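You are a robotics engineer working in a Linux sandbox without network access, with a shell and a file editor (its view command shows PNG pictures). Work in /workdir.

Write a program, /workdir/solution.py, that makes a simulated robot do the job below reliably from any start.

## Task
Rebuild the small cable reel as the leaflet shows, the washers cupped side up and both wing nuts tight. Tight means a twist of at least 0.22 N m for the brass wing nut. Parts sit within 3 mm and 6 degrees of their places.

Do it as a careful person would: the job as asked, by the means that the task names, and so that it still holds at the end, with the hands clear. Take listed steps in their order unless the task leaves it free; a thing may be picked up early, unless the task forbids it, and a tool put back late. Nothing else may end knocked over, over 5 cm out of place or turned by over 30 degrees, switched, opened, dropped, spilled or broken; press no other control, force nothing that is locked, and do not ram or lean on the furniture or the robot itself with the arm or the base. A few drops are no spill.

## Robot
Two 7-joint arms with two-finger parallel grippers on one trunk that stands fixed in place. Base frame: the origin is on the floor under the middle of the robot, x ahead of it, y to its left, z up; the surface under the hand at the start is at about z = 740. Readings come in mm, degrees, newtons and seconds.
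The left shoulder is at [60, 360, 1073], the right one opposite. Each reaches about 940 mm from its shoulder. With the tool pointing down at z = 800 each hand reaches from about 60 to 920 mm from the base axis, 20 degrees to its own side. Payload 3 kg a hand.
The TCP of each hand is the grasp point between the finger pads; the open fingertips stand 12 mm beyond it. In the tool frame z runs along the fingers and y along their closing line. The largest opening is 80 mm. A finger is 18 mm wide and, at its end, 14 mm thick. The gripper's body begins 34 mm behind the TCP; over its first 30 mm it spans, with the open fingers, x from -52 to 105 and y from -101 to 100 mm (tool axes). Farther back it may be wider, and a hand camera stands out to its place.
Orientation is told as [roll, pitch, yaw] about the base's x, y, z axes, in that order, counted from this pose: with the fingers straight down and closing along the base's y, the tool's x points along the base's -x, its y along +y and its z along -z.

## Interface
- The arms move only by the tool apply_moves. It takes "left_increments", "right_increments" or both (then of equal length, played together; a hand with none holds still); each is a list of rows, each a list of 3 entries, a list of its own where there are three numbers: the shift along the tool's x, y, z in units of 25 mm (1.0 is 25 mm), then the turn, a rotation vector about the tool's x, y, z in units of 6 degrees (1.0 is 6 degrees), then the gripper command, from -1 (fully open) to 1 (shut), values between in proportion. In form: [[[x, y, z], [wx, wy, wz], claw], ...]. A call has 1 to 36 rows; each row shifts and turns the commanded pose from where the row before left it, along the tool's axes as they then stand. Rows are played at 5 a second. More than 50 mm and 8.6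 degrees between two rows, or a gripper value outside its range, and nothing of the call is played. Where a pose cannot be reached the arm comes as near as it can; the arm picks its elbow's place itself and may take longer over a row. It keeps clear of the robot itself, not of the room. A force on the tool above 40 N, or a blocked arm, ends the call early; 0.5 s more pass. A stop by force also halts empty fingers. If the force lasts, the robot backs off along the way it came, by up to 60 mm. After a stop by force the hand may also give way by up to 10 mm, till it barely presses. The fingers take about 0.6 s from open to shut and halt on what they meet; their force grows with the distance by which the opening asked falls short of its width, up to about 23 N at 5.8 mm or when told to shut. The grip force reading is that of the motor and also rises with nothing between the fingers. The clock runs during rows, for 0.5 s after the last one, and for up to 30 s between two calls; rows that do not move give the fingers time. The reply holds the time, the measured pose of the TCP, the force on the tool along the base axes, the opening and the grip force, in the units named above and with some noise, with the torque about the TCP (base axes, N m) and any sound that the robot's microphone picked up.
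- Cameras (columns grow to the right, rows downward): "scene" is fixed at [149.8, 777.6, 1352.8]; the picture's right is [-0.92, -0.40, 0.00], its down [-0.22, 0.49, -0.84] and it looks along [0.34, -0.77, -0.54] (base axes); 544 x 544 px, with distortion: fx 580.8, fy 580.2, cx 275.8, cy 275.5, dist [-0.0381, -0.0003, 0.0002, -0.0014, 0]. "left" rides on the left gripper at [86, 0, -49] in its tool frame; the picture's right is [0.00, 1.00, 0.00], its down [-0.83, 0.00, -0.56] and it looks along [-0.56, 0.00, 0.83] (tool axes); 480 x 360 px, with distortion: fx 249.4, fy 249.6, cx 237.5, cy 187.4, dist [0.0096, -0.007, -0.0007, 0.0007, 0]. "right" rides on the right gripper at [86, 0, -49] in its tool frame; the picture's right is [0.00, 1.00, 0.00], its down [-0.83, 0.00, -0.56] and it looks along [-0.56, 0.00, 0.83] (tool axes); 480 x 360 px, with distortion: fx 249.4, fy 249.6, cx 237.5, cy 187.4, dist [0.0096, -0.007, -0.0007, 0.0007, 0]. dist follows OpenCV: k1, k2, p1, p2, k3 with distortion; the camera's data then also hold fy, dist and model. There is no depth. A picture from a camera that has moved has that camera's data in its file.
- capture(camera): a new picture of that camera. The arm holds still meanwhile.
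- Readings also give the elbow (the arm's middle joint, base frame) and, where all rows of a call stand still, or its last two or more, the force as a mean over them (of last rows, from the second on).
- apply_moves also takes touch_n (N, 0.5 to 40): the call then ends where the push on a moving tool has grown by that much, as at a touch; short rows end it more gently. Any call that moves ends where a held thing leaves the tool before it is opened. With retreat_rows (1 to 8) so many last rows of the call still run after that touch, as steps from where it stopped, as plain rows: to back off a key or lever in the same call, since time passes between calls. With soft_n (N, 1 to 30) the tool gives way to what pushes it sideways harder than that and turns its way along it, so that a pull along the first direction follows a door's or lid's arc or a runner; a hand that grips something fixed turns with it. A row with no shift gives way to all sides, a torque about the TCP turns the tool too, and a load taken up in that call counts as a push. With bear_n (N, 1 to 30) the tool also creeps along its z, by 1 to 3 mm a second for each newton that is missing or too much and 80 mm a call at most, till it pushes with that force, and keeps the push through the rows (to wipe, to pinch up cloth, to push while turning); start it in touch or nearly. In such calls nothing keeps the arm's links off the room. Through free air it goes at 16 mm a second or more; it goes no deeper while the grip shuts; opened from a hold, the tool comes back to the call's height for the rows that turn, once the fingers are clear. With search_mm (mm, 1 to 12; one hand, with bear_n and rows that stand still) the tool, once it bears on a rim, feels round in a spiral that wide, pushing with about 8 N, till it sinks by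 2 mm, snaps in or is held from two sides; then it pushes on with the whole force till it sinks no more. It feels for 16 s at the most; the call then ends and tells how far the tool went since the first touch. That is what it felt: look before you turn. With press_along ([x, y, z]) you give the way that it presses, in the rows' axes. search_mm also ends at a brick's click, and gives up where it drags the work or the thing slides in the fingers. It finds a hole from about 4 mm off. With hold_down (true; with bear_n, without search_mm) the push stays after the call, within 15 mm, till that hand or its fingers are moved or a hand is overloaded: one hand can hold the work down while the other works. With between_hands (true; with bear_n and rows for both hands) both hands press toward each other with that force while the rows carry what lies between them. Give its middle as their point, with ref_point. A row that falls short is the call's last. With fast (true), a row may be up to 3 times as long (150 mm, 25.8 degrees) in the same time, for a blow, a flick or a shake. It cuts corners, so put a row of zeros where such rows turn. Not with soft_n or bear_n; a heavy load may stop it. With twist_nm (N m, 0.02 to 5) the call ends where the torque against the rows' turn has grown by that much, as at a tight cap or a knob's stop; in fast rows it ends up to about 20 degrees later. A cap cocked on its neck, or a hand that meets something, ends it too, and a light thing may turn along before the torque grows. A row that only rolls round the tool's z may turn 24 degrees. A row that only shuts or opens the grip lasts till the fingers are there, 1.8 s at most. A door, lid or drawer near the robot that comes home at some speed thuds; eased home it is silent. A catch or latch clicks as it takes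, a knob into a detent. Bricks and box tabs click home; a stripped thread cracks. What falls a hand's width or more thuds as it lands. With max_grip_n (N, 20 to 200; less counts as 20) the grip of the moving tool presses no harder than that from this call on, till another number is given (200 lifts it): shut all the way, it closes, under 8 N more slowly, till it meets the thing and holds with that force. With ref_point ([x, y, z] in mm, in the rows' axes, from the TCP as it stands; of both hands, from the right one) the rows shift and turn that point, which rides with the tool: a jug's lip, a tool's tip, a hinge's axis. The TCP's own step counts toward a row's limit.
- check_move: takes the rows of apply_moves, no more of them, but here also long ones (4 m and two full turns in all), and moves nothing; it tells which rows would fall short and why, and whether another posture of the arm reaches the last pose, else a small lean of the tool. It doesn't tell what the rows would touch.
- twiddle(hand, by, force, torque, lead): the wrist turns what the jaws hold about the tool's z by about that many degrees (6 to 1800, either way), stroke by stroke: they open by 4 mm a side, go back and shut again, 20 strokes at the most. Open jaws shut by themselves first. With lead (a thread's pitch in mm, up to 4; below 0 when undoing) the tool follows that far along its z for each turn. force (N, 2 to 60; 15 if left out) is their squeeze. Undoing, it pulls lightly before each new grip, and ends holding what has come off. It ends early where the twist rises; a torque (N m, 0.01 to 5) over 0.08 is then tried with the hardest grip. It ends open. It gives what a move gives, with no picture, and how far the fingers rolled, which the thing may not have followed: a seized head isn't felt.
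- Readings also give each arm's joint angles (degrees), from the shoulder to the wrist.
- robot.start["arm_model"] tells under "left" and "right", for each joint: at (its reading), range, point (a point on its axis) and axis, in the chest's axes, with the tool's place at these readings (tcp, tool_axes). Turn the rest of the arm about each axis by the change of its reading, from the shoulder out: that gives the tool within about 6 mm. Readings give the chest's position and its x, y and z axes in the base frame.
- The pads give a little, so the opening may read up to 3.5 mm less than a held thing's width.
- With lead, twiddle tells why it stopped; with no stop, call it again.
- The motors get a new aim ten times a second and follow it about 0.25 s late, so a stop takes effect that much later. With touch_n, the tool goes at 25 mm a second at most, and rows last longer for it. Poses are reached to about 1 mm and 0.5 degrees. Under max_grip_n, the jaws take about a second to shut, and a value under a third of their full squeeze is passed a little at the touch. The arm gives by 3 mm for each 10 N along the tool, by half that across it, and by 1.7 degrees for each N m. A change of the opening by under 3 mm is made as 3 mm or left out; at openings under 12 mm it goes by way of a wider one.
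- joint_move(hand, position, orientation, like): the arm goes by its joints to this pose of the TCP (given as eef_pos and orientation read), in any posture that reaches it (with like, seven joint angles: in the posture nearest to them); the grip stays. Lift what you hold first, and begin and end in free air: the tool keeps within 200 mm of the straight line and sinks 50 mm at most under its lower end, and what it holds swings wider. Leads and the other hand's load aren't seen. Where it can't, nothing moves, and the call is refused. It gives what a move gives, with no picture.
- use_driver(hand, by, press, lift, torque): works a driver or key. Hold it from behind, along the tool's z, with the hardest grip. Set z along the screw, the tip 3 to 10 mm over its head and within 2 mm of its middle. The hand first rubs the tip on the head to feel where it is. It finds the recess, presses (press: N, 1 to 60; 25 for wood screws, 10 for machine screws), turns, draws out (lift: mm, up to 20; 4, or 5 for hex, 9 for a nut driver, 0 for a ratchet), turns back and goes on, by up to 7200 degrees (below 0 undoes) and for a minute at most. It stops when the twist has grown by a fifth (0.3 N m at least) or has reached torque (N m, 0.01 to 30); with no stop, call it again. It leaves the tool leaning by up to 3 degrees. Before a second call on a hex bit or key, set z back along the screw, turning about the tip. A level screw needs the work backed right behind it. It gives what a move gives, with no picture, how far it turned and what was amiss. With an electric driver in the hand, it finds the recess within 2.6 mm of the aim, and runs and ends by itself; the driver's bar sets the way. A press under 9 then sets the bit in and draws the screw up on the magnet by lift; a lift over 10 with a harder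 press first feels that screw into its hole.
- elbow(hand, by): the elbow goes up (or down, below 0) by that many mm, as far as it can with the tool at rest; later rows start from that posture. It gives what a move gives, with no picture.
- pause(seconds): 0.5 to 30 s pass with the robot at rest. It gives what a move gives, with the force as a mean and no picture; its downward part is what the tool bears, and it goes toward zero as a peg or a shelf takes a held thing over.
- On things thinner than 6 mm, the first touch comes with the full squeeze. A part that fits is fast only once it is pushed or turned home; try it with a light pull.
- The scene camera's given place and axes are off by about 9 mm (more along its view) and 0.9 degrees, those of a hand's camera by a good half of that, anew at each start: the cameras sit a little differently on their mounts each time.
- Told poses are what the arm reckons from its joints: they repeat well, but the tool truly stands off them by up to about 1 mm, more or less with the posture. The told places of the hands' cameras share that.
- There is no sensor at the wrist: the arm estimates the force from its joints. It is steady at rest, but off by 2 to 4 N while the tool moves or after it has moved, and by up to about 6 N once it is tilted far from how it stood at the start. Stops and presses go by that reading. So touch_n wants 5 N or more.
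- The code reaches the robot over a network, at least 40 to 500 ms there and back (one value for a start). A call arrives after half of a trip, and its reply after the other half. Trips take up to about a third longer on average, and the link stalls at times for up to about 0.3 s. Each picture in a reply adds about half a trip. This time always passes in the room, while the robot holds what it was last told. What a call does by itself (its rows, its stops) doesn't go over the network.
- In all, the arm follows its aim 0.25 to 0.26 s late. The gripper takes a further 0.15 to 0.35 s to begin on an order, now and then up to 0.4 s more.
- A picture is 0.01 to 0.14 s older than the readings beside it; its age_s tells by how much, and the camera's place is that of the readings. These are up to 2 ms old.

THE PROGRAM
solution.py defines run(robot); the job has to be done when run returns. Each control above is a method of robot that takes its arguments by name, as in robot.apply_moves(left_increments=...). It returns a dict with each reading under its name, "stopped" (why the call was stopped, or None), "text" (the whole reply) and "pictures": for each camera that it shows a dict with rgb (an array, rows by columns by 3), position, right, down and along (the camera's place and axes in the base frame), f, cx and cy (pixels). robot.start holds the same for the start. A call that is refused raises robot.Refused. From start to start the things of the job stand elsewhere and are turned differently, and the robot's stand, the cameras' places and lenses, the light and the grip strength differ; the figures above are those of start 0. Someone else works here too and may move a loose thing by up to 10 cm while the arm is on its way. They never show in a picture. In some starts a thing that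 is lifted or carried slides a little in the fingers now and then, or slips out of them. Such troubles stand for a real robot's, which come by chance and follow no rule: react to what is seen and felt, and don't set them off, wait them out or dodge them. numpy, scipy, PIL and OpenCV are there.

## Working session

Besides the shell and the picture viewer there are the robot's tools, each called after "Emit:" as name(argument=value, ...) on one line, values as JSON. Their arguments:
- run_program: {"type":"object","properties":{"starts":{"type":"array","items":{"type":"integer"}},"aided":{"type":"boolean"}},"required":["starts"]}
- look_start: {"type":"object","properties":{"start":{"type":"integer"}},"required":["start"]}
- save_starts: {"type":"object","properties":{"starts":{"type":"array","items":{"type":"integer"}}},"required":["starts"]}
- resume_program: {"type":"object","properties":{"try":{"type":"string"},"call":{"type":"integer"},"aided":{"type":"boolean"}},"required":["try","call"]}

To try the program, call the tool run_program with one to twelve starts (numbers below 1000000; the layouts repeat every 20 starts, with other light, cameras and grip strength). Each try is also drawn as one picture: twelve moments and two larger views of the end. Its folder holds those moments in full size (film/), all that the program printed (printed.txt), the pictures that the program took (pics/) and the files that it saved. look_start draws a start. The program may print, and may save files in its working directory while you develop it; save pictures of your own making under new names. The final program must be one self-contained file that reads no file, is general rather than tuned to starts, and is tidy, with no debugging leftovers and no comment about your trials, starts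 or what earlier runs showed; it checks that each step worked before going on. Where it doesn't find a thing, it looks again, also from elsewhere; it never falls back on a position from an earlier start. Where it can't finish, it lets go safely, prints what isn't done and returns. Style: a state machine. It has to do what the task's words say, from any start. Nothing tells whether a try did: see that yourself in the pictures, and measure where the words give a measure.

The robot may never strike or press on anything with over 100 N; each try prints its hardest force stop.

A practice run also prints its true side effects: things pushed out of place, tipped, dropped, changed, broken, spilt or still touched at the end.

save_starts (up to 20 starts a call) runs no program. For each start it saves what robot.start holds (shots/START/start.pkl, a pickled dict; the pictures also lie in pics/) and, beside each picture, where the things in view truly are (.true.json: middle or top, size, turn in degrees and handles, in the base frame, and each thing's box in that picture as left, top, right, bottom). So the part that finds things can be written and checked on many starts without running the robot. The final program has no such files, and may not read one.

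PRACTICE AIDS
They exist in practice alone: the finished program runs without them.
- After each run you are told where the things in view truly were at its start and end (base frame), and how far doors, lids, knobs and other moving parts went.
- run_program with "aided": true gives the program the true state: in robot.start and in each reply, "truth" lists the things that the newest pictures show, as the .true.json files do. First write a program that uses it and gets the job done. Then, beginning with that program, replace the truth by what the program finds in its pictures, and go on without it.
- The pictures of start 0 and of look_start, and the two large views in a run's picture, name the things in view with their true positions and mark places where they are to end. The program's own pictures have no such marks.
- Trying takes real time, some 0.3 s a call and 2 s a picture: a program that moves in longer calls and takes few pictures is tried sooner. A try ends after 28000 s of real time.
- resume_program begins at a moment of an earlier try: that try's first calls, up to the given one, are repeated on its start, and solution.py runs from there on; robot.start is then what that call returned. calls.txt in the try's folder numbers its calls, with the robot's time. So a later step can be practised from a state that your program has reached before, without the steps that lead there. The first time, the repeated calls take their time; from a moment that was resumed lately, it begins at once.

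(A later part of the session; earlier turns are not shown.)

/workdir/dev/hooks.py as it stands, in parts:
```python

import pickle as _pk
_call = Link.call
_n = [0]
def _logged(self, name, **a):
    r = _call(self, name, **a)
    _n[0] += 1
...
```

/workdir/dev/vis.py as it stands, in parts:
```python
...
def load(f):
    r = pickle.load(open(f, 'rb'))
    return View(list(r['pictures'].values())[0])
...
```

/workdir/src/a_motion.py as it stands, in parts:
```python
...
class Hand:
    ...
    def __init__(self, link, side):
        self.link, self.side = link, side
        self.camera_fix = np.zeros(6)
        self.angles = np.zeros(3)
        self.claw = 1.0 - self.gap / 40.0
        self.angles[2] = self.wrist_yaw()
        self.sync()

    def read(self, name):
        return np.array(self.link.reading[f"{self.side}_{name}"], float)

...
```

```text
<run_path>.Trouble: the left hand did not get through: out of reach

start 32: the program ran to its end; ended at 45 s after 23 calls; force stops 0; side effects: none; picture: runs/005_start32/film.png
truly, at the start (base frame, mm): bolted reel flange middle [425.0, 27.0, 803.0], turned 19.0 degrees; reel stave middle [431.0, 363.0, 801.0], turned 8.0 degrees; reel stave middle [441.0, 295.0, 801.0], turned 8.0 degrees; reel stave middle [450.0, 228.0, 801.0], turned 8.0 degrees; reel stave middle [550.0, 379.0, 801.0], turned 8.0 degrees; reel stave middle [559.0, 312.0, 801.0], turned 8.0 degrees; reel stave middle [569.0, 245.0, 801.0], turned 8.0 degrees; loose reel flange middle [564.0, -256.0, 790.0], turned -88.0 degrees; cupped washer middle [404.0, -179.0, 761.0], turned -88.0 degrees; cupped washer middle [406.0, -231.0, 761.0], turned -88.0 degrees; brass wing nut middle [461.0, -317.0, 757.0],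 turned -77.0 degrees; brass wing nut middle [425.0, -365.0, 757.0], turned -104.0 degrees; flange board middle [519.0, -257.0, 762.0], turned -88.0 degrees; stave board middle [500.0, 304.0, 750.0], turned -82.0 degrees; leaflet middle [806.0, -11.0, 873.0], turned -85.0 degrees
truly, at the end (base frame, mm): bolted reel flange middle [425.0, 27.0, 803.0], turned 19.0 degrees; reel stave middle [431.0, 363.0, 801.0], turned 8.0 degrees; reel stave middle [441.0, 295.0, 801.0], turned 8.0 degrees; reel stave middle [450.0, 228.0, 801.0], turned 8.0 degrees; reel stave middle [550.0, 379.0, 801.0], turned 8.0 degrees; reel stave middle [559.0, 312.0, 801.0], turned 8.0 degrees; reel stave middle [569.0, 245.0, 801.0], turned 8.0 degrees; loose reel flange middle [564.0, -256.0, 790.0], turned -88.0 degrees; cupped washer middle [404.0, -179.0, 761.0], turned -88.0 degrees; cupped washer middle [406.0, -231.0, 761.0], turned -88.0 degrees; brass wing nut middle [461.0, -317.0, 757.0], turned -77.0 degrees; brass wing nut middle [425.0, -365.0, 757.0], turned -104.0 degrees; flange board middle [519.0, -257.0, 762.0], turned -88.0 degrees; stave board middle [500.0, 304.0, 750.0], turned -82.0 degrees
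   #1 t1.6 apply r n4 p[472.0,-270.0,1081.1] o[0.4,14.2,0.0] F[-1.4,2.1,0.3] T[-0.41,-0.22,0.11] g80.0/0.1 j[10,-14,0,130,3,78,10] e[65,-358,1400] 
   #2 capture right
   #3 t4.2 apply l n4 p[471.8,169.7,1080.9] o[0.1,14.2,0.1] F[0.1,0.8,-0.6] T[-0.12,0.02,0.01] g80.0/0.0 j[10,-9,12,125,7,77,19] e[87,337,1398] 
   #4 capture left
   #5 t7.3 apply l n6 p[420.3,27.8,943.3] o[-0.2,19.2,-12.3] F[0.3,1.7,-0.9] T[-0.16,0.06,-0.03] g80.0/0.1 j[19,10,21,125,6,63,24] e[173,290,1371] 
   #6 capture left
   #7 t10.6 apply l n8 p[377.7,117.1,936.3] o[0.4,-8.1,-62.8] F[0.3,-0.7,-0.9] T[0.08,-0.08,-0.13] g80.0/0.1 j[24,-15,14,160,14,28,-37] e[48,343,1399] 
   #8 capture left
   #9 t15.5 apply l n16 p[448.3,25.5,932.1] o[-0.4,12.2,177.4] F[-1.7,-0.5,-0.4] T[-0.04,0.03,-0.15] g80.0/0.1 j[27,3,14,140,-19,28,-126] e[139,297,1384] 
   #10 capture left
   #11 t21.8 apply l n23 p[442.2,303.8,987.7] o[-0.2,4.3,0.2] F[-0.4,-1.0,-1.7] T[0.03,-0.14,-0.04] g80.0/0.0 j[4,-19,5,152,3,52,6] e[34,355,1398] 
   #12 capture left
   #13 t23.9 apply l n2 p[449.8,350.0,1050.2] o[0.0,0.1,-0.2] F[0.2,-0.9,-1.0] T[0.07,0.03,-0.2] g80.0/0.0 j[1,-26,1,149,0,58,1] e[-7,360,1393] 
   #14 t25.9 apply r n4 p[566.7,-256.9,952.4] o[0.0,19.1,-18.3] F[-0.2,0.9,0.4] T[-0.36,-0.35,0.32] g80.0/0.0 j[9,12,0,118,9,66,22] e[207,-337,1364] 
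   #15 capture right
   #16 t29.5 apply r n9 p[502.4,-310.8,952.1] o[0.0,-7.9,41.8] F[-0.2,1.2,-0.9] T[-0.2,-0.09,0.02] g80.0/0.1 j[9,-9,-4,151,8,32,-42] e[92,-360,1398] 
   #17 capture right
   #18 t34.0 apply r n14 p[575.0,-262.1,943.6] o[0.2,12.1,151.7] F[-1.2,-0.2,-1.6] T[-0.28,-0.31,0.09] g80.0/0.0 j[13,4,-1,138,-16,30,-127] e[160,-339,1383] 
   #19 capture right
   #20 t39.5 apply r n19 p[458.7,-289.8,888.6] o[-0.1,19.3,1.9] F[-0.9,0.5,0.4] T[-0.31,-0.13,0.17] g80.0/0.0 j[14,4,-5,142,3,54,5] e[163,-341,1382] 
   #21 capture right
   #22 t43.6 apply r n12 p[450.8,-296.6,868.9] o[0.0,9.2,92.3] F[-1.9,2.3,-0.3] T[-0.28,-0.21,0.16] g80.0/0.1 j[14,-1,-4,156,-20,28,-64] e[136,-347,1390] 
   #23 capture right

start 35: the program crashed; ended at 0 s after 1 calls; force stops 0; side effects: none; picture: runs/005_start35/film.png
truly, at the start (base frame, mm): bolted reel flange middle [454.0, -19.0, 803.0], turned 108.0 degrees; reel stave middle [364.0, 325.0, 801.0], turned 1.0 degrees; reel stave middle [364.0, 257.0, 801.0], turned 1.0 degrees; reel stave middle [365.0, 189.0, 801.0], turned 1.0 degrees; reel stave middle [484.0, 326.0, 801.0], turned 1.0 degrees; reel stave middle [484.0, 258.0, 801.0], turned 1.0 degrees; reel stave middle [485.0, 190.0, 801.0], turned 1.0 degrees; loose reel flange middle [506.0, -303.0, 790.0], turned -97.0 degrees; cupped washer middle [361.0, -201.0, 761.0], turned -97.0 degrees; cupped washer middle [354.0, -253.0, 761.0], turned -97.0 degrees; brass wing nut middle [370.0, -405.0, 748.0], turned 80.0 degrees; brass wing nut middle [418.0, -393.0, 757.0], turned 8.0 degrees; leaflet middle [755.0, -31.0, 873.0], turned -91.0 degrees; flange board middle [461.0, -297.0, 762.0], turned -97.0 degrees; stave board middle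 [424.0, 258.0, 750.0], turned -89.0 degrees
truly, at the end (base frame, mm): bolted reel flange middle [454.0, -19.0, 803.0], turned 108.0 degrees; reel stave middle [364.0, 325.0, 801.0], turned 1.0 degrees; reel stave middle [364.0, 257.0, 801.0], turned 1.0 degrees; reel stave middle [365.0, 189.0, 801.0], turned 1.0 degrees; reel stave middle [484.0, 326.0, 801.0], turned 1.0 degrees; reel stave middle [484.0, 258.0, 801.0], turned 1.0 degrees; reel stave middle [485.0, 190.0, 801.0], turned 1.0 degrees; loose reel flange middle [506.0, -303.0, 790.0], turned -97.0 degrees; cupped washer middle [361.0, -201.0, 761.0], turned -97.0 degrees; cupped washer middle [354.0, -253.0, 761.0], turned -97.0 degrees; brass wing nut middle [370.0, -405.0, 748.0], turned 80.0 degrees; brass wing nut middle [418.0, -393.0, 757.0], turned 8.0 degrees; leaflet middle [755.0, -31.0, 873.0], turned -91.0 degrees; flange board middle [461.0, -297.0, 762.0], turned -97.0 degrees; stave board middle [424.0, 258.0, 750.0], turned -89.0 degrees
Traceback (most recent call last):
  File "solution.py", line 216, in run
    R.go(*viewpoint([550, -270, 740], 436, 0, 20)); R.look()
    ~~~~^^^^^^^^^^^^^^^^^^^^^^^^^^^^^^^^^^^^^^^^^^
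  File "solution.py", line 169, in go
    self.move((pos, angles), step=step)
    ~~~~~~~~~^^^^^^^^^^^^^^^^^^^^^^^^^^
  File "solution.py", line 165, in move
    if not self.play(rows):
           ~~~~~~~~~^^^^^^
  File "solution.py", line 155, in play
    self.link.call("apply_moves", **{f"{self.side}_increments": rows[first:first + 36]}, **options)
    ~~~~~~~~~~~~~~^^^^^^^^^^^^^^^^^^^^^^^^^^^^^^^^^^^^^^^^^^^^^^^^^^^^^^^^^^^^^^^^^^^^^^^^^^^^^^^^^
  File "solution.py", line 190, in _logged
    r = _call(self, name, **a)
  File "solution.py", line 79, in call
    reply = getattr(self.robot, name)(**arguments)
Refused: -1.0025 is not a number from -1 to 1

start 36: the program crashed; ended at 0 s after 1 calls; force stops 0; side effects: none; picture: runs/005_start36/film.png
truly, at the start (base frame, mm): bolted reel flange middle [385.0, -83.0, 803.0], turned -62.0 degrees; reel stave middle [394.0, 295.0, 801.0], turned -8.0 degrees; reel stave middle [384.0, 227.0, 801.0], turned -8.0 degrees; reel stave middle [375.0, 160.0, 801.0], turned -8.0 degrees; reel stave middle [513.0, 277.0, 801.0], turned -8.0 degrees; reel stave middle [503.0, 210.0, 801.0], turned -8.0 degrees; reel stave middle [493.0, 143.0, 801.0], turned -8.0 degrees; loose reel flange middle [510.0, -349.0, 790.0], turned -89.0 degrees; cupped washer middle [351.0, -271.0, 761.0], turned -89.0 degrees; cupped washer middle [352.0, -323.0, 761.0], turned -89.0 degrees; brass wing nut middle [349.0, -445.0, 757.0], turned 157.0 degrees; brass wing nut middle [415.0, -442.0, 757.0], turned 168.0 degrees; leaflet middle [733.0, -9.0, 873.0], turned -91.0 degrees; stave board middle [444.0, 219.0, 750.0], turned -98.0 degrees; flange board middle [465.0, -350.0, 762.0], turned -89.0 degrees
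truly, at the end (base frame, mm): bolted reel flange middle [385.0, -83.0, 803.0], turned -62.0 degrees; reel stave middle [394.0, 295.0, 801.0], turned -8.0 degrees; reel stave middle [384.0, 227.0, 801.0], turned -8.0 degrees; reel stave middle [375.0, 160.0, 801.0], turned -8.0 degrees; reel stave middle [513.0, 277.0, 801.0], turned -8.0 degrees; reel stave middle [503.0, 210.0, 801.0], turned -8.0 degrees; reel stave middle [493.0, 143.0, 801.0], turned -8.0 degrees; loose reel flange middle [510.0, -349.0, 790.0], turned -89.0 degrees; cupped washer middle [351.0, -271.0, 761.0], turned -89.0 degrees; cupped washer middle [352.0, -323.0, 761.0], turned -89.0 degrees; brass wing nut middle [349.0, -445.0, 757.0], turned 157.0 degrees; brass wing nut middle [415.0, -442.0, 757.0], turned 168.0 degrees; leaflet middle [733.0, -9.0, 873.0], turned -91.0 degrees; stave board middle [444.0, 219.0, 750.0], turned -98.0 degrees; flange board middle [465.0, -350.0, 762.0], turned -89.0 degrees
Traceback (most recent call last):
  File "solution.py", line 216, in run
    R.go(*viewpoint([550, -270, 740], 436, 0, 20)); R.look()
    ~~~~^^^^^^^^^^^^^^^^^^^^^^^^^^^^^^^^^^^^^^^^^^
  File "solution.py", line 169, in go
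    self.move((pos, angles), step=step)
    ~~~~~~~~~^^^^^^^^^^^^^^^^^^^^^^^^^^
  File "solution.py", line 165, in move
    if not self.play(rows):
           ~~~~~~~~~^^^^^^
  File "solution.py", line 155, in play
    self.link.call("apply_moves", **{f"{self.side}_increments": rows[first:first + 36]}, **options)
    ~~~~~~~~~~~~~~^^^^^^^^^^^^^^^^^^^^^^^^^^^^^^^^^^^^^^^^^^^^^^^^^^^^^^^^^^^^^^^^^^^^^^^^^^^^^^^^^
  File "solution.py", line 190, in _logged
    r = _call(self, name, **a)
  File "solution.py", line 79, in call
    reply = getattr(self.robot, name)(**arguments)
Refused: -1.0025 is not a number from -1 to 1

start 37: the program ran to its end; ended at 33 s after 23 calls; force stops 0; side effects: none; picture: runs/005_start37/film.png
truly, at the start (base frame, mm): bolted reel flange middle [502.0, 104.0, 803.0], turned 116.0 degrees; reel stave middle [442.0, 454.0, 801.0], turned -1.0 degrees; reel stave middle [441.0, 386.0, 801.0], turned -1.0 degrees; reel stave middle [439.0, 318.0, 801.0], turned -1.0 degrees; reel stave middle [562.0, 452.0, 801.0], turned -1.0 degrees; reel stave middle [561.0, 384.0, 801.0], turned -1.0 degrees; reel stave middle [559.0, 316.0, 801.0], turned -1.0 degrees; loose reel flange middle [531.0, -185.0, 790.0], turned -87.0 degrees; cupped washer middle [369.0, -112.0, 761.0], turned -87.0 degrees; cupped washer middle [372.0, -164.0, 761.0], turned -87.0 degrees; brass wing nut middle [483.0, -308.0, 748.0], turned 80.0 degrees; brass wing nut middle [420.0, -263.0, 757.0], turned 67.0 degrees; stave board middle [501.0, 385.0, 750.0], turned -91.0 degrees; flange board middle [486.0, -187.0, 762.0], turned -87.0 degrees
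truly, at the end (base frame, mm): bolted reel flange middle [502.0, 104.0, 803.0], turned 116.0 degrees; reel stave middle [442.0, 454.0, 801.0], turned -1.0 degrees; reel stave middle [441.0, 386.0, 801.0], turned -1.0 degrees; reel stave middle [439.0, 318.0, 801.0], turned -1.0 degrees; reel stave middle [562.0, 452.0, 801.0], turned -1.0 degrees; reel stave middle [561.0, 384.0, 801.0], turned -1.0 degrees; reel stave middle [559.0, 316.0, 801.0], turned -1.0 degrees; loose reel flange middle [531.0, -185.0, 790.0], turned -87.0 degrees; cupped washer middle [369.0, -112.0, 761.0], turned -87.0 degrees; cupped washer middle [372.0, -164.0, 761.0], turned -87.0 degrees; brass wing nut middle [483.0, -308.0, 748.0], turned 80.0 degrees; brass wing nut middle [420.0, -263.0, 757.0], turned 67.0 degrees; flange board middle [486.0, -187.0, 762.0], turned -87.0 degrees; stave board middle [501.0, 385.0, 750.0], turned -91.0 degrees
   #1 t1.8 apply r n6 p[471.7,-270.4,1081.6] o[0.2,14.1,0.2] F[0.1,1.0,2.3] T[-0.22,0.07,-0.04] g80.0/0.1 j[23,-14,-12,130,0,78,12] e[68,-375,1399] 
   #2 capture right
   #3 t3.6 apply l n6 p[472.8,169.0,1081.1] o[0.1,14.4,0.0] F[-0.1,-2.7,-0.1] T[0.24,0.08,-0.01] g80.0/0.0 j[2,-9,19,124,8,78,18] e[87,331,1397] 
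   #4 capture left
   #5 t5.0 apply l n4 p[497.0,103.2,943.7] o[0.2,19.1,0.1] F[-0.5,-0.3,2.3] T[0.02,-0.07,-0.09] g80.0/0.1 j[6,13,22,121,5,64,26] e[199,314,1365] 
   #6 capture left
   #7 t7.5 apply l n8 p[436.3,182.4,935.7] o[-0.1,-7.7,-50.1] F[2.3,-1.2,0.5] T[0.19,0.09,0.12] g80.0/0.0 j[9,-12,17,157,14,29,-36] e[67,334,1399] 
   #8 capture left
   #9 t11.3 apply l n16 p[525.2,107.3,931.8] o[0.0,12.2,-170.4] F[0.6,-1.1,0.5] T[0.12,0.04,-0.01] g80.0/0.1 j[12,6,17,137,-20,29,-125] e[164,314,1379] 
   #10 capture left
   #11 t16.4 apply l n22 p[443.0,385.1,987.9] o[0.1,4.2,0.3] F[1.2,-0.5,0.3] T[0.14,-0.05,-0.08] g80.0/0.0 j[-9,-20,5,152,2,52,-5] e[32,348,1398] 
   #12 capture left
   #13 t17.6 apply l n2 p[449.5,349.8,1050.2] o[0.2,0.3,0.2] F[4.8,0.3,-1.2] T[0.02,0.48,-0.06] g80.0/0.0 j[-8,-27,9,148,5,58,-2] e[-7,337,1392] 
   #14 t19.1 apply r n5 p[533.6,-185.1,953.3] o[-0.2,19.0,-9.7] F[-0.7,-0.2,2.4] T[-0.19,-0.24,-0.16] g80.0/0.0 j[26,11,-8,121,11,66,21] e[190,-311,1368] 
   #15 capture right
   #16 t21.7 apply r n9 p[478.5,-248.4,952.4] o[-0.2,-7.8,50.7] F[-1.9,-1.0,0.7] T[0.0,-0.2,-0.02] g80.0/0.1 j[26,-11,-12,153,4,32,-40] e[83,-368,1399] 
   #17 capture right
   #18 t25.1 apply r n14 p[542.8,-189.5,943.1] o[0.2,12.0,160.6] F[-0.5,-1.2,0.0] T[0.0,-0.05,0.02] g80.0/0.0 j[30,2,-10,140,-15,30,-128] e[146,-326,1386] 
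   #19 capture right
   #20 t29.8 apply r n20 p[425.8,-220.7,887.5] o[-0.1,19.4,2.7] F[0.2,0.8,2.6] T[0.06,-0.11,0.0] g80.0/0.0 j[29,2,-10,144,7,52,11] e[148,-328,1386] 
   #21 capture right
   #22 t32.8 apply r n12 p[418.6,-228.0,869.7] o[0.0,9.3,93.0] F[0.1,0.3,1.5] T[0.11,0.06,-0.05] g80.0/0.2 j[30,-3,-8,157,-19,30,-55] e[124,-337,1392] 
   #23 capture right

start 38: the program ran to its end; ended at 41 s after 23 calls; force stops 0; side effects: none; picture: runs/005_start38/film.png
truly, at the start (base frame, mm): bolted reel flange middle [483.0, -88.0, 803.0], turned 31.0 degrees; reel stave middle [359.0, 265.0, 801.0], turned 3.0 degrees; reel stave middle [363.0, 197.0, 801.0], turned 3.0 degrees; reel stave middle [366.0, 129.0, 801.0], turned 3.0 degrees; reel stave middle [479.0, 271.0, 801.0], turned 3.0 degrees; reel stave middle [482.0, 203.0, 801.0], turned 3.0 degrees; reel stave middle [486.0, 136.0, 801.0], turned 3.0 degrees; loose reel flange middle [476.0, -367.0, 790.0], turned -94.0 degrees; cupped washer middle [325.0, -274.0, 761.0], turned -94.0 degrees; cupped washer middle [321.0, -326.0, 761.0], turned -94.0 degrees; brass wing nut middle [439.0, -481.0, 748.0], turned -166.0 degrees; brass wing nut middle [339.0, -437.0, 757.0], turned 30.0 degrees; flange board middle [431.0, -364.0, 762.0], turned -94.0 degrees; stave board middle [422.0, 200.0, 750.0], turned -87.0 degrees; leaflet middle [756.0, 10.0, 873.0], turned -96.0 degrees
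truly, at the end (base frame, mm): bolted reel flange middle [483.0, -88.0, 803.0], turned 31.0 degrees; reel stave middle [359.0, 265.0, 801.0], turned 3.0 degrees; reel stave middle [363.0, 197.0, 801.0], turned 3.0 degrees; reel stave middle [366.0, 129.0, 801.0], turned 3.0 degrees; reel stave middle [479.0, 271.0, 801.0], turned 3.0 degrees; reel stave middle [482.0, 203.0, 801.0], turned 3.0 degrees; reel stave middle [486.0, 136.0, 801.0], turned 3.0 degrees; loose reel flange middle [476.0, -367.0, 790.0], turned -94.0 degrees; cupped washer middle [325.0, -274.0, 761.0], turned -94.0 degrees; cupped washer middle [321.0, -326.0, 761.0], turned -94.0 degrees; brass wing nut middle [439.0, -481.0, 748.0], turned -166.0 degrees; brass wing nut middle [339.0, -437.0, 757.0], turned 30.0 degrees; flange board middle [431.0, -364.0, 762.0], turned -94.0 degrees; stave board middle [422.0, 200.0, 750.0], turned -87.0 degrees
   #1 t1.4 apply r n3 p[472.2,-270.3,1081.2] o[-0.2,14.0,0.0] F[0.0,0.9,-0.4] T[0.01,-0.04,0.14] g80.0/0.1 j[7,-14,4,130,3,78,10] e[64,-354,1400] 
   #2 capture right
   #3 t2.9 apply l n2 p[472.6,169.6,1081.1] o[0.0,13.9,0.2] F[2.7,0.4,0.4] T[0.14,0.48,0.11] g80.0/0.1 j[17,-9,5,125,6,77,20] e[89,343,1398] 
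   #4 capture left
   #5 t6.3 apply l n8 p[478.3,-87.2,944.1] o[0.1,19.1,-16.5] F[0.9,0.9,-1.0] T[-0.15,0.08,0.02] g80.0/0.0 j[31,29,16,96,2,73,29] e[240,225,1310] 
   #6 capture left
   #7 t9.7 apply l n8 p[441.9,4.6,935.1] o[0.2,-7.8,-66.8] F[1.1,0.3,-1.5] T[-0.33,-0.15,0.1] g80.0/0.1 j[22,5,21,138,2,31,-27] e[146,295,1381] 
   #8 capture left
   #9 t14.0 apply l n16 p[506.0,-91.6,931.9] o[-0.2,12.4,173.3] F[-0.4,2.6,-1.2] T[-0.38,-0.09,-0.13] g80.0/0.1 j[19,24,29,114,-31,39,-119] e[229,260,1334] 
   #10 capture left
   #11 t20.8 apply l n24 p[364.0,199.7,988.3] o[0.2,4.0,0.0] F[-0.1,-0.5,-1.2] T[-0.08,-0.02,0.04] g80.0/0.0 j[10,-29,18,159,13,54,18] e[-28,349,1387] 
   #12 capture left
   #13 t23.7 apply l n5 p[449.9,349.0,1050.6] o[-0.1,-0.1,0.2] F[-0.2,0.6,-1.7] T[-0.13,-0.04,-0.14] g80.0/0.1 j[-2,-26,4,149,2,58,0] e[-7,352,1393] 
   #14 t25.4 apply r n5 p[477.9,-368.6,953.5] o[0.2,19.4,-31.0] F[0.1,2.5,0.9] T[-0.09,-0.04,0.13] g80.0/0.0 j[-1,-3,-3,138,10,62,21] e[127,-366,1393] 
   #15 capture right
   #16 t28.3 apply r n9 p[404.0,-406.7,952.4] o[-0.1,-7.9,29.0] F[2.8,2.4,0.9] T[-0.19,0.27,-0.07] g80.0/0.1 j[3,-28,-14,168,-3,33,-36] e[-16,-384,1390] 
   #17 capture right
   #18 t32.4 apply r n14 p[484.8,-375.3,944.0] o[0.2,12.1,139.2] F[3.3,0.9,0.5] T[-0.01,0.19,0.14] g80.0/0.0 j[19,-12,-22,155,-26,29,-120] e[77,-386,1398] 
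   #19 capture right
   #20 t37.2 apply r n18 p[367.1,-390.2,888.0] o[-0.1,19.4,-4.2] F[2.4,1.4,-0.5] T[-0.14,0.24,0.29] g80.0/0.1 j[4,-10,-10,159,-3,50,1] e[84,-373,1398] 
   #21 capture right
   #22 t40.6 apply r n12 p[358.0,-396.2,870.0] o[-0.1,9.2,86.4] F[3.5,0.8,-1.5] T[-0.1,0.32,-0.01] g80.0/0.0 j[7,-17,-16,173,-33,26,-65] e[48,-385,1398] 
   #23 capture right

start 39: the program ran to its end; ended at 36 s after 23 calls; force stops 0; side effects: none; picture: runs/005_start39/film.png
truly, at the start (base frame, mm): bolted reel flange middle [598.0, -18.0, 803.0], turned -18.0 degrees; reel stave middle [552.0, 354.0, 801.0], turned -1.0 degrees; reel stave middle [550.0, 286.0, 801.0], turned -1.0 degrees; reel stave middle [549.0, 218.0, 801.0], turned -1.0 degrees; reel stave middle [672.0, 351.0, 801.0], turned -1.0 degrees; reel stave middle [670.0, 283.0, 801.0], turned -1.0 degrees; reel stave middle [669.0, 215.0, 801.0], turned -1.0 degrees; loose reel flange middle [635.0, -359.0, 790.0], turned -110.0 degrees; cupped washer middle [515.0, -229.0, 761.0], turned -110.0 degrees; cupped washer middle [497.0, -278.0, 761.0], turned -110.0 degrees; brass wing nut middle [467.0, -403.0, 757.0], turned -49.0 degrees; brass wing nut middle [508.0, -424.0, 757.0], turned 99.0 degrees; stave board middle [610.0, 285.0, 750.0], turned -91.0 degrees; flange board middle [592.0, -344.0, 762.0], turned -110.0 degrees; leaflet middle [886.0, -45.0, 873.0], turned -90.0 degrees
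truly, at the end (base frame, mm): bolted reel flange middle [598.0, -18.0, 803.0], turned -18.0 degrees; reel stave middle [552.0, 354.0, 801.0], turned -1.0 degrees; reel stave middle [550.0, 286.0, 801.0], turned -1.0 degrees; reel stave middle [549.0, 218.0, 801.0], turned -1.0 degrees; reel stave middle [672.0, 351.0, 801.0], turned -1.0 degrees; reel stave middle [670.0, 283.0, 801.0], turned -1.0 degrees; reel stave middle [669.0, 215.0, 801.0], turned -1.0 degrees; loose reel flange middle [635.0, -359.0, 790.0], turned -110.0 degrees; cupped washer middle [515.0, -229.0, 761.0], turned -110.0 degrees; cupped washer middle [497.0, -278.0, 761.0], turned -110.0 degrees; brass wing nut middle [467.0, -403.0, 757.0], turned -49.0 degrees; brass wing nut middle [508.0, -424.0, 757.0], turned 99.0 degrees; flange board middle [592.0, -344.0, 762.0], turned -110.0 degrees; stave board middle [610.0, 285.0, 750.0], turned -91.0 degrees
   #1 t1.6 apply r n5 p[472.1,-269.9,1080.5] o[-0.1,13.8,0.1] F[2.9,0.6,-1.9] T[-0.06,0.47,0.1] g80.0/0.1 j[10,-14,1,130,3,77,10] e[63,-357,1400] 
   #2 capture right
   #3 t3.1 apply l n3 p[472.1,170.0,1081.1] o[0.2,13.8,0.1] F[1.8,-0.5,0.6] T[0.25,0.11,-0.19] g80.0/0.1 j[14,-9,8,125,6,77,20] e[88,341,1398] 
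   #4 capture left
   #5 t5.4 apply l n7 p[592.9,-17.6,943.0] o[-0.1,19.4,-5.2] F[1.8,0.4,1.6] T[0.21,-0.02,-0.25] g80.0/0.0 j[23,37,13,83,2,78,29] e[287,244,1277] 
   #6 capture left
   #7 t7.9 apply l n8 p[539.6,65.3,935.6] o[0.2,-7.8,-55.3] F[1.4,-0.1,1.6] T[0.19,0.14,-0.07] g80.0/0.0 j[12,11,19,129,-1,33,-24] e[188,305,1368] 
   #8 capture left
   #9 t12.2 apply l n16 p[621.2,-15.9,932.0] o[0.1,12.3,-175.0] F[2.1,-0.3,2.9] T[0.09,0.39,-0.09] g80.0/0.0 j[9,30,29,104,-33,43,-119] e[273,287,1310] 
   #10 capture left
   #11 t17.7 apply l n22 p[552.5,284.9,987.3] o[-0.1,4.2,0.1] F[0.6,-1.4,1.9] T[0.35,0.04,-0.09] g80.0/0.0 j[1,0,7,131,1,53,8] e[140,348,1389] 
   #12 capture left
   #13 t19.4 apply l n4 p[450.3,348.8,1049.2] o[-0.2,-0.3,-0.2] F[1.0,-0.4,1.2] T[0.25,0.06,-0.09] g80.0/0.0 j[-1,-27,3,149,2,57,0] e[-7,355,1392] 
   #14 t21.2 apply r n6 p[637.3,-361.3,952.8] o[0.1,19.3,-30.2] F[2.1,-0.5,-1.5] T[0.08,0.29,-0.11] g80.0/0.1 j[2,22,-5,104,11,72,22] e[256,-361,1335] 
   #15 capture right
   #16 t23.9 apply r n9 p[564.0,-400.8,951.6] o[-0.1,-7.8,30.4] F[3.2,-0.4,-3.0] T[0.03,0.2,0.27] g80.0/0.1 j[-2,0,-4,140,8,34,-42] e[144,-368,1388] 
   #17 capture right
   #18 t27.6 apply r n14 p[644.3,-366.5,942.9] o[0.3,12.4,140.4] F[2.2,0.3,-2.2] T[-0.12,0.29,0.13] g80.0/0.0 j[-3,12,3,126,-16,34,-127] e[208,-363,1364] 
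   #19 capture right
   #20 t32.7 apply r n21 p[523.5,-351.3,888.6] o[0.1,19.2,-20.1] F[3.2,0.6,-1.4] T[-0.04,0.39,0.12] g80.0/0.1 j[7,12,-8,131,10,56,12] e[205,-354,1366] 
   #21 capture right
   #22 t36.0 apply r n12 p[513.3,-355.7,869.8] o[0.1,9.2,70.2] F[2.4,0.0,-1.0] T[-0.06,0.24,-0.04] g80.0/0.0 j[5,7,-3,144,-15,34,-56] e[180,-354,1377] 
   #23 capture right
```

```bash
cd /workdir; python3 - <<'E'
import re
s=open('dev/hooks.py').read()
s=s.replace("print(","dbg(").replace("import pickle as _pk","import pickle as _pk\n_log = open('log.txt', 'w')\ndef dbg(*a):\n    print(*a, file=_log, flush=True)\nnp.set_printoptions(precision=2, suppress=True, linewidth=200)")
open('dev/hooks.py','w').write(s)
s=open('src/a_motion.py').read()
s=s.replace("self.claw = 1.0 - self.gap / 40.0\n","self.claw = -1.0\n")
open('src/a_motion.py','w').write(s)
E
cat > dev/vm.py <<'E'
import sys,cv2,numpy as np,pickle
# usage: vm.py out cols scale v-files...   (pictures turned by 180 degrees)
out,cols,sc=sys.argv[1],int(sys.argv[2]),float(sys.argv[3])
ims=[]
for f in sys.argv[4:]:
    b=None
    if ':' in f: f,b=f.split(':')
    d=pickle.load(open(f,'rb')); im=d['pic']['rgb'][...,::-1]
    if d['side']!='scene': im=im[::-1,::-1]
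    if b: x0,y0,x1,y1=map(int,b.split(',')); im=im[y0:y1,x0:x1]
    im=cv2.resize(im,None,fx=sc,fy=sc,interpolation=cv2.INTER_CUBIC if sc>1 else cv2.INTER_AREA)
    cv2.putText(im,'/'.join(f.split('/')[-2:])[:-4],(3,12),0,0.45,(0,0,255),1)
    ims.append(im)
h=max(i.shape[0] for i in ims);w=max(i.shape[1] for i in ims)
ims=[cv2.copyMakeBorder(i,0,h-i.shape[0],0,w-i.shape[1],0) for i in ims]
while len(ims)%cols: ims.append(ims[0]*0)
cv2.imwrite(out,np.vstack([np.hstack(ims[i:i+cols]) for i in range(0,len(ims),cols)]))
E
cd runs; python3 ../dev/vm.py ../m.png 4 0.85 005_start{21,22,23,25,29,30,32,37}/v004.pkl 005_start{30,38}/v002.pkl 005_start{23,37}/v021.pkl
```

```text
(no output)
```

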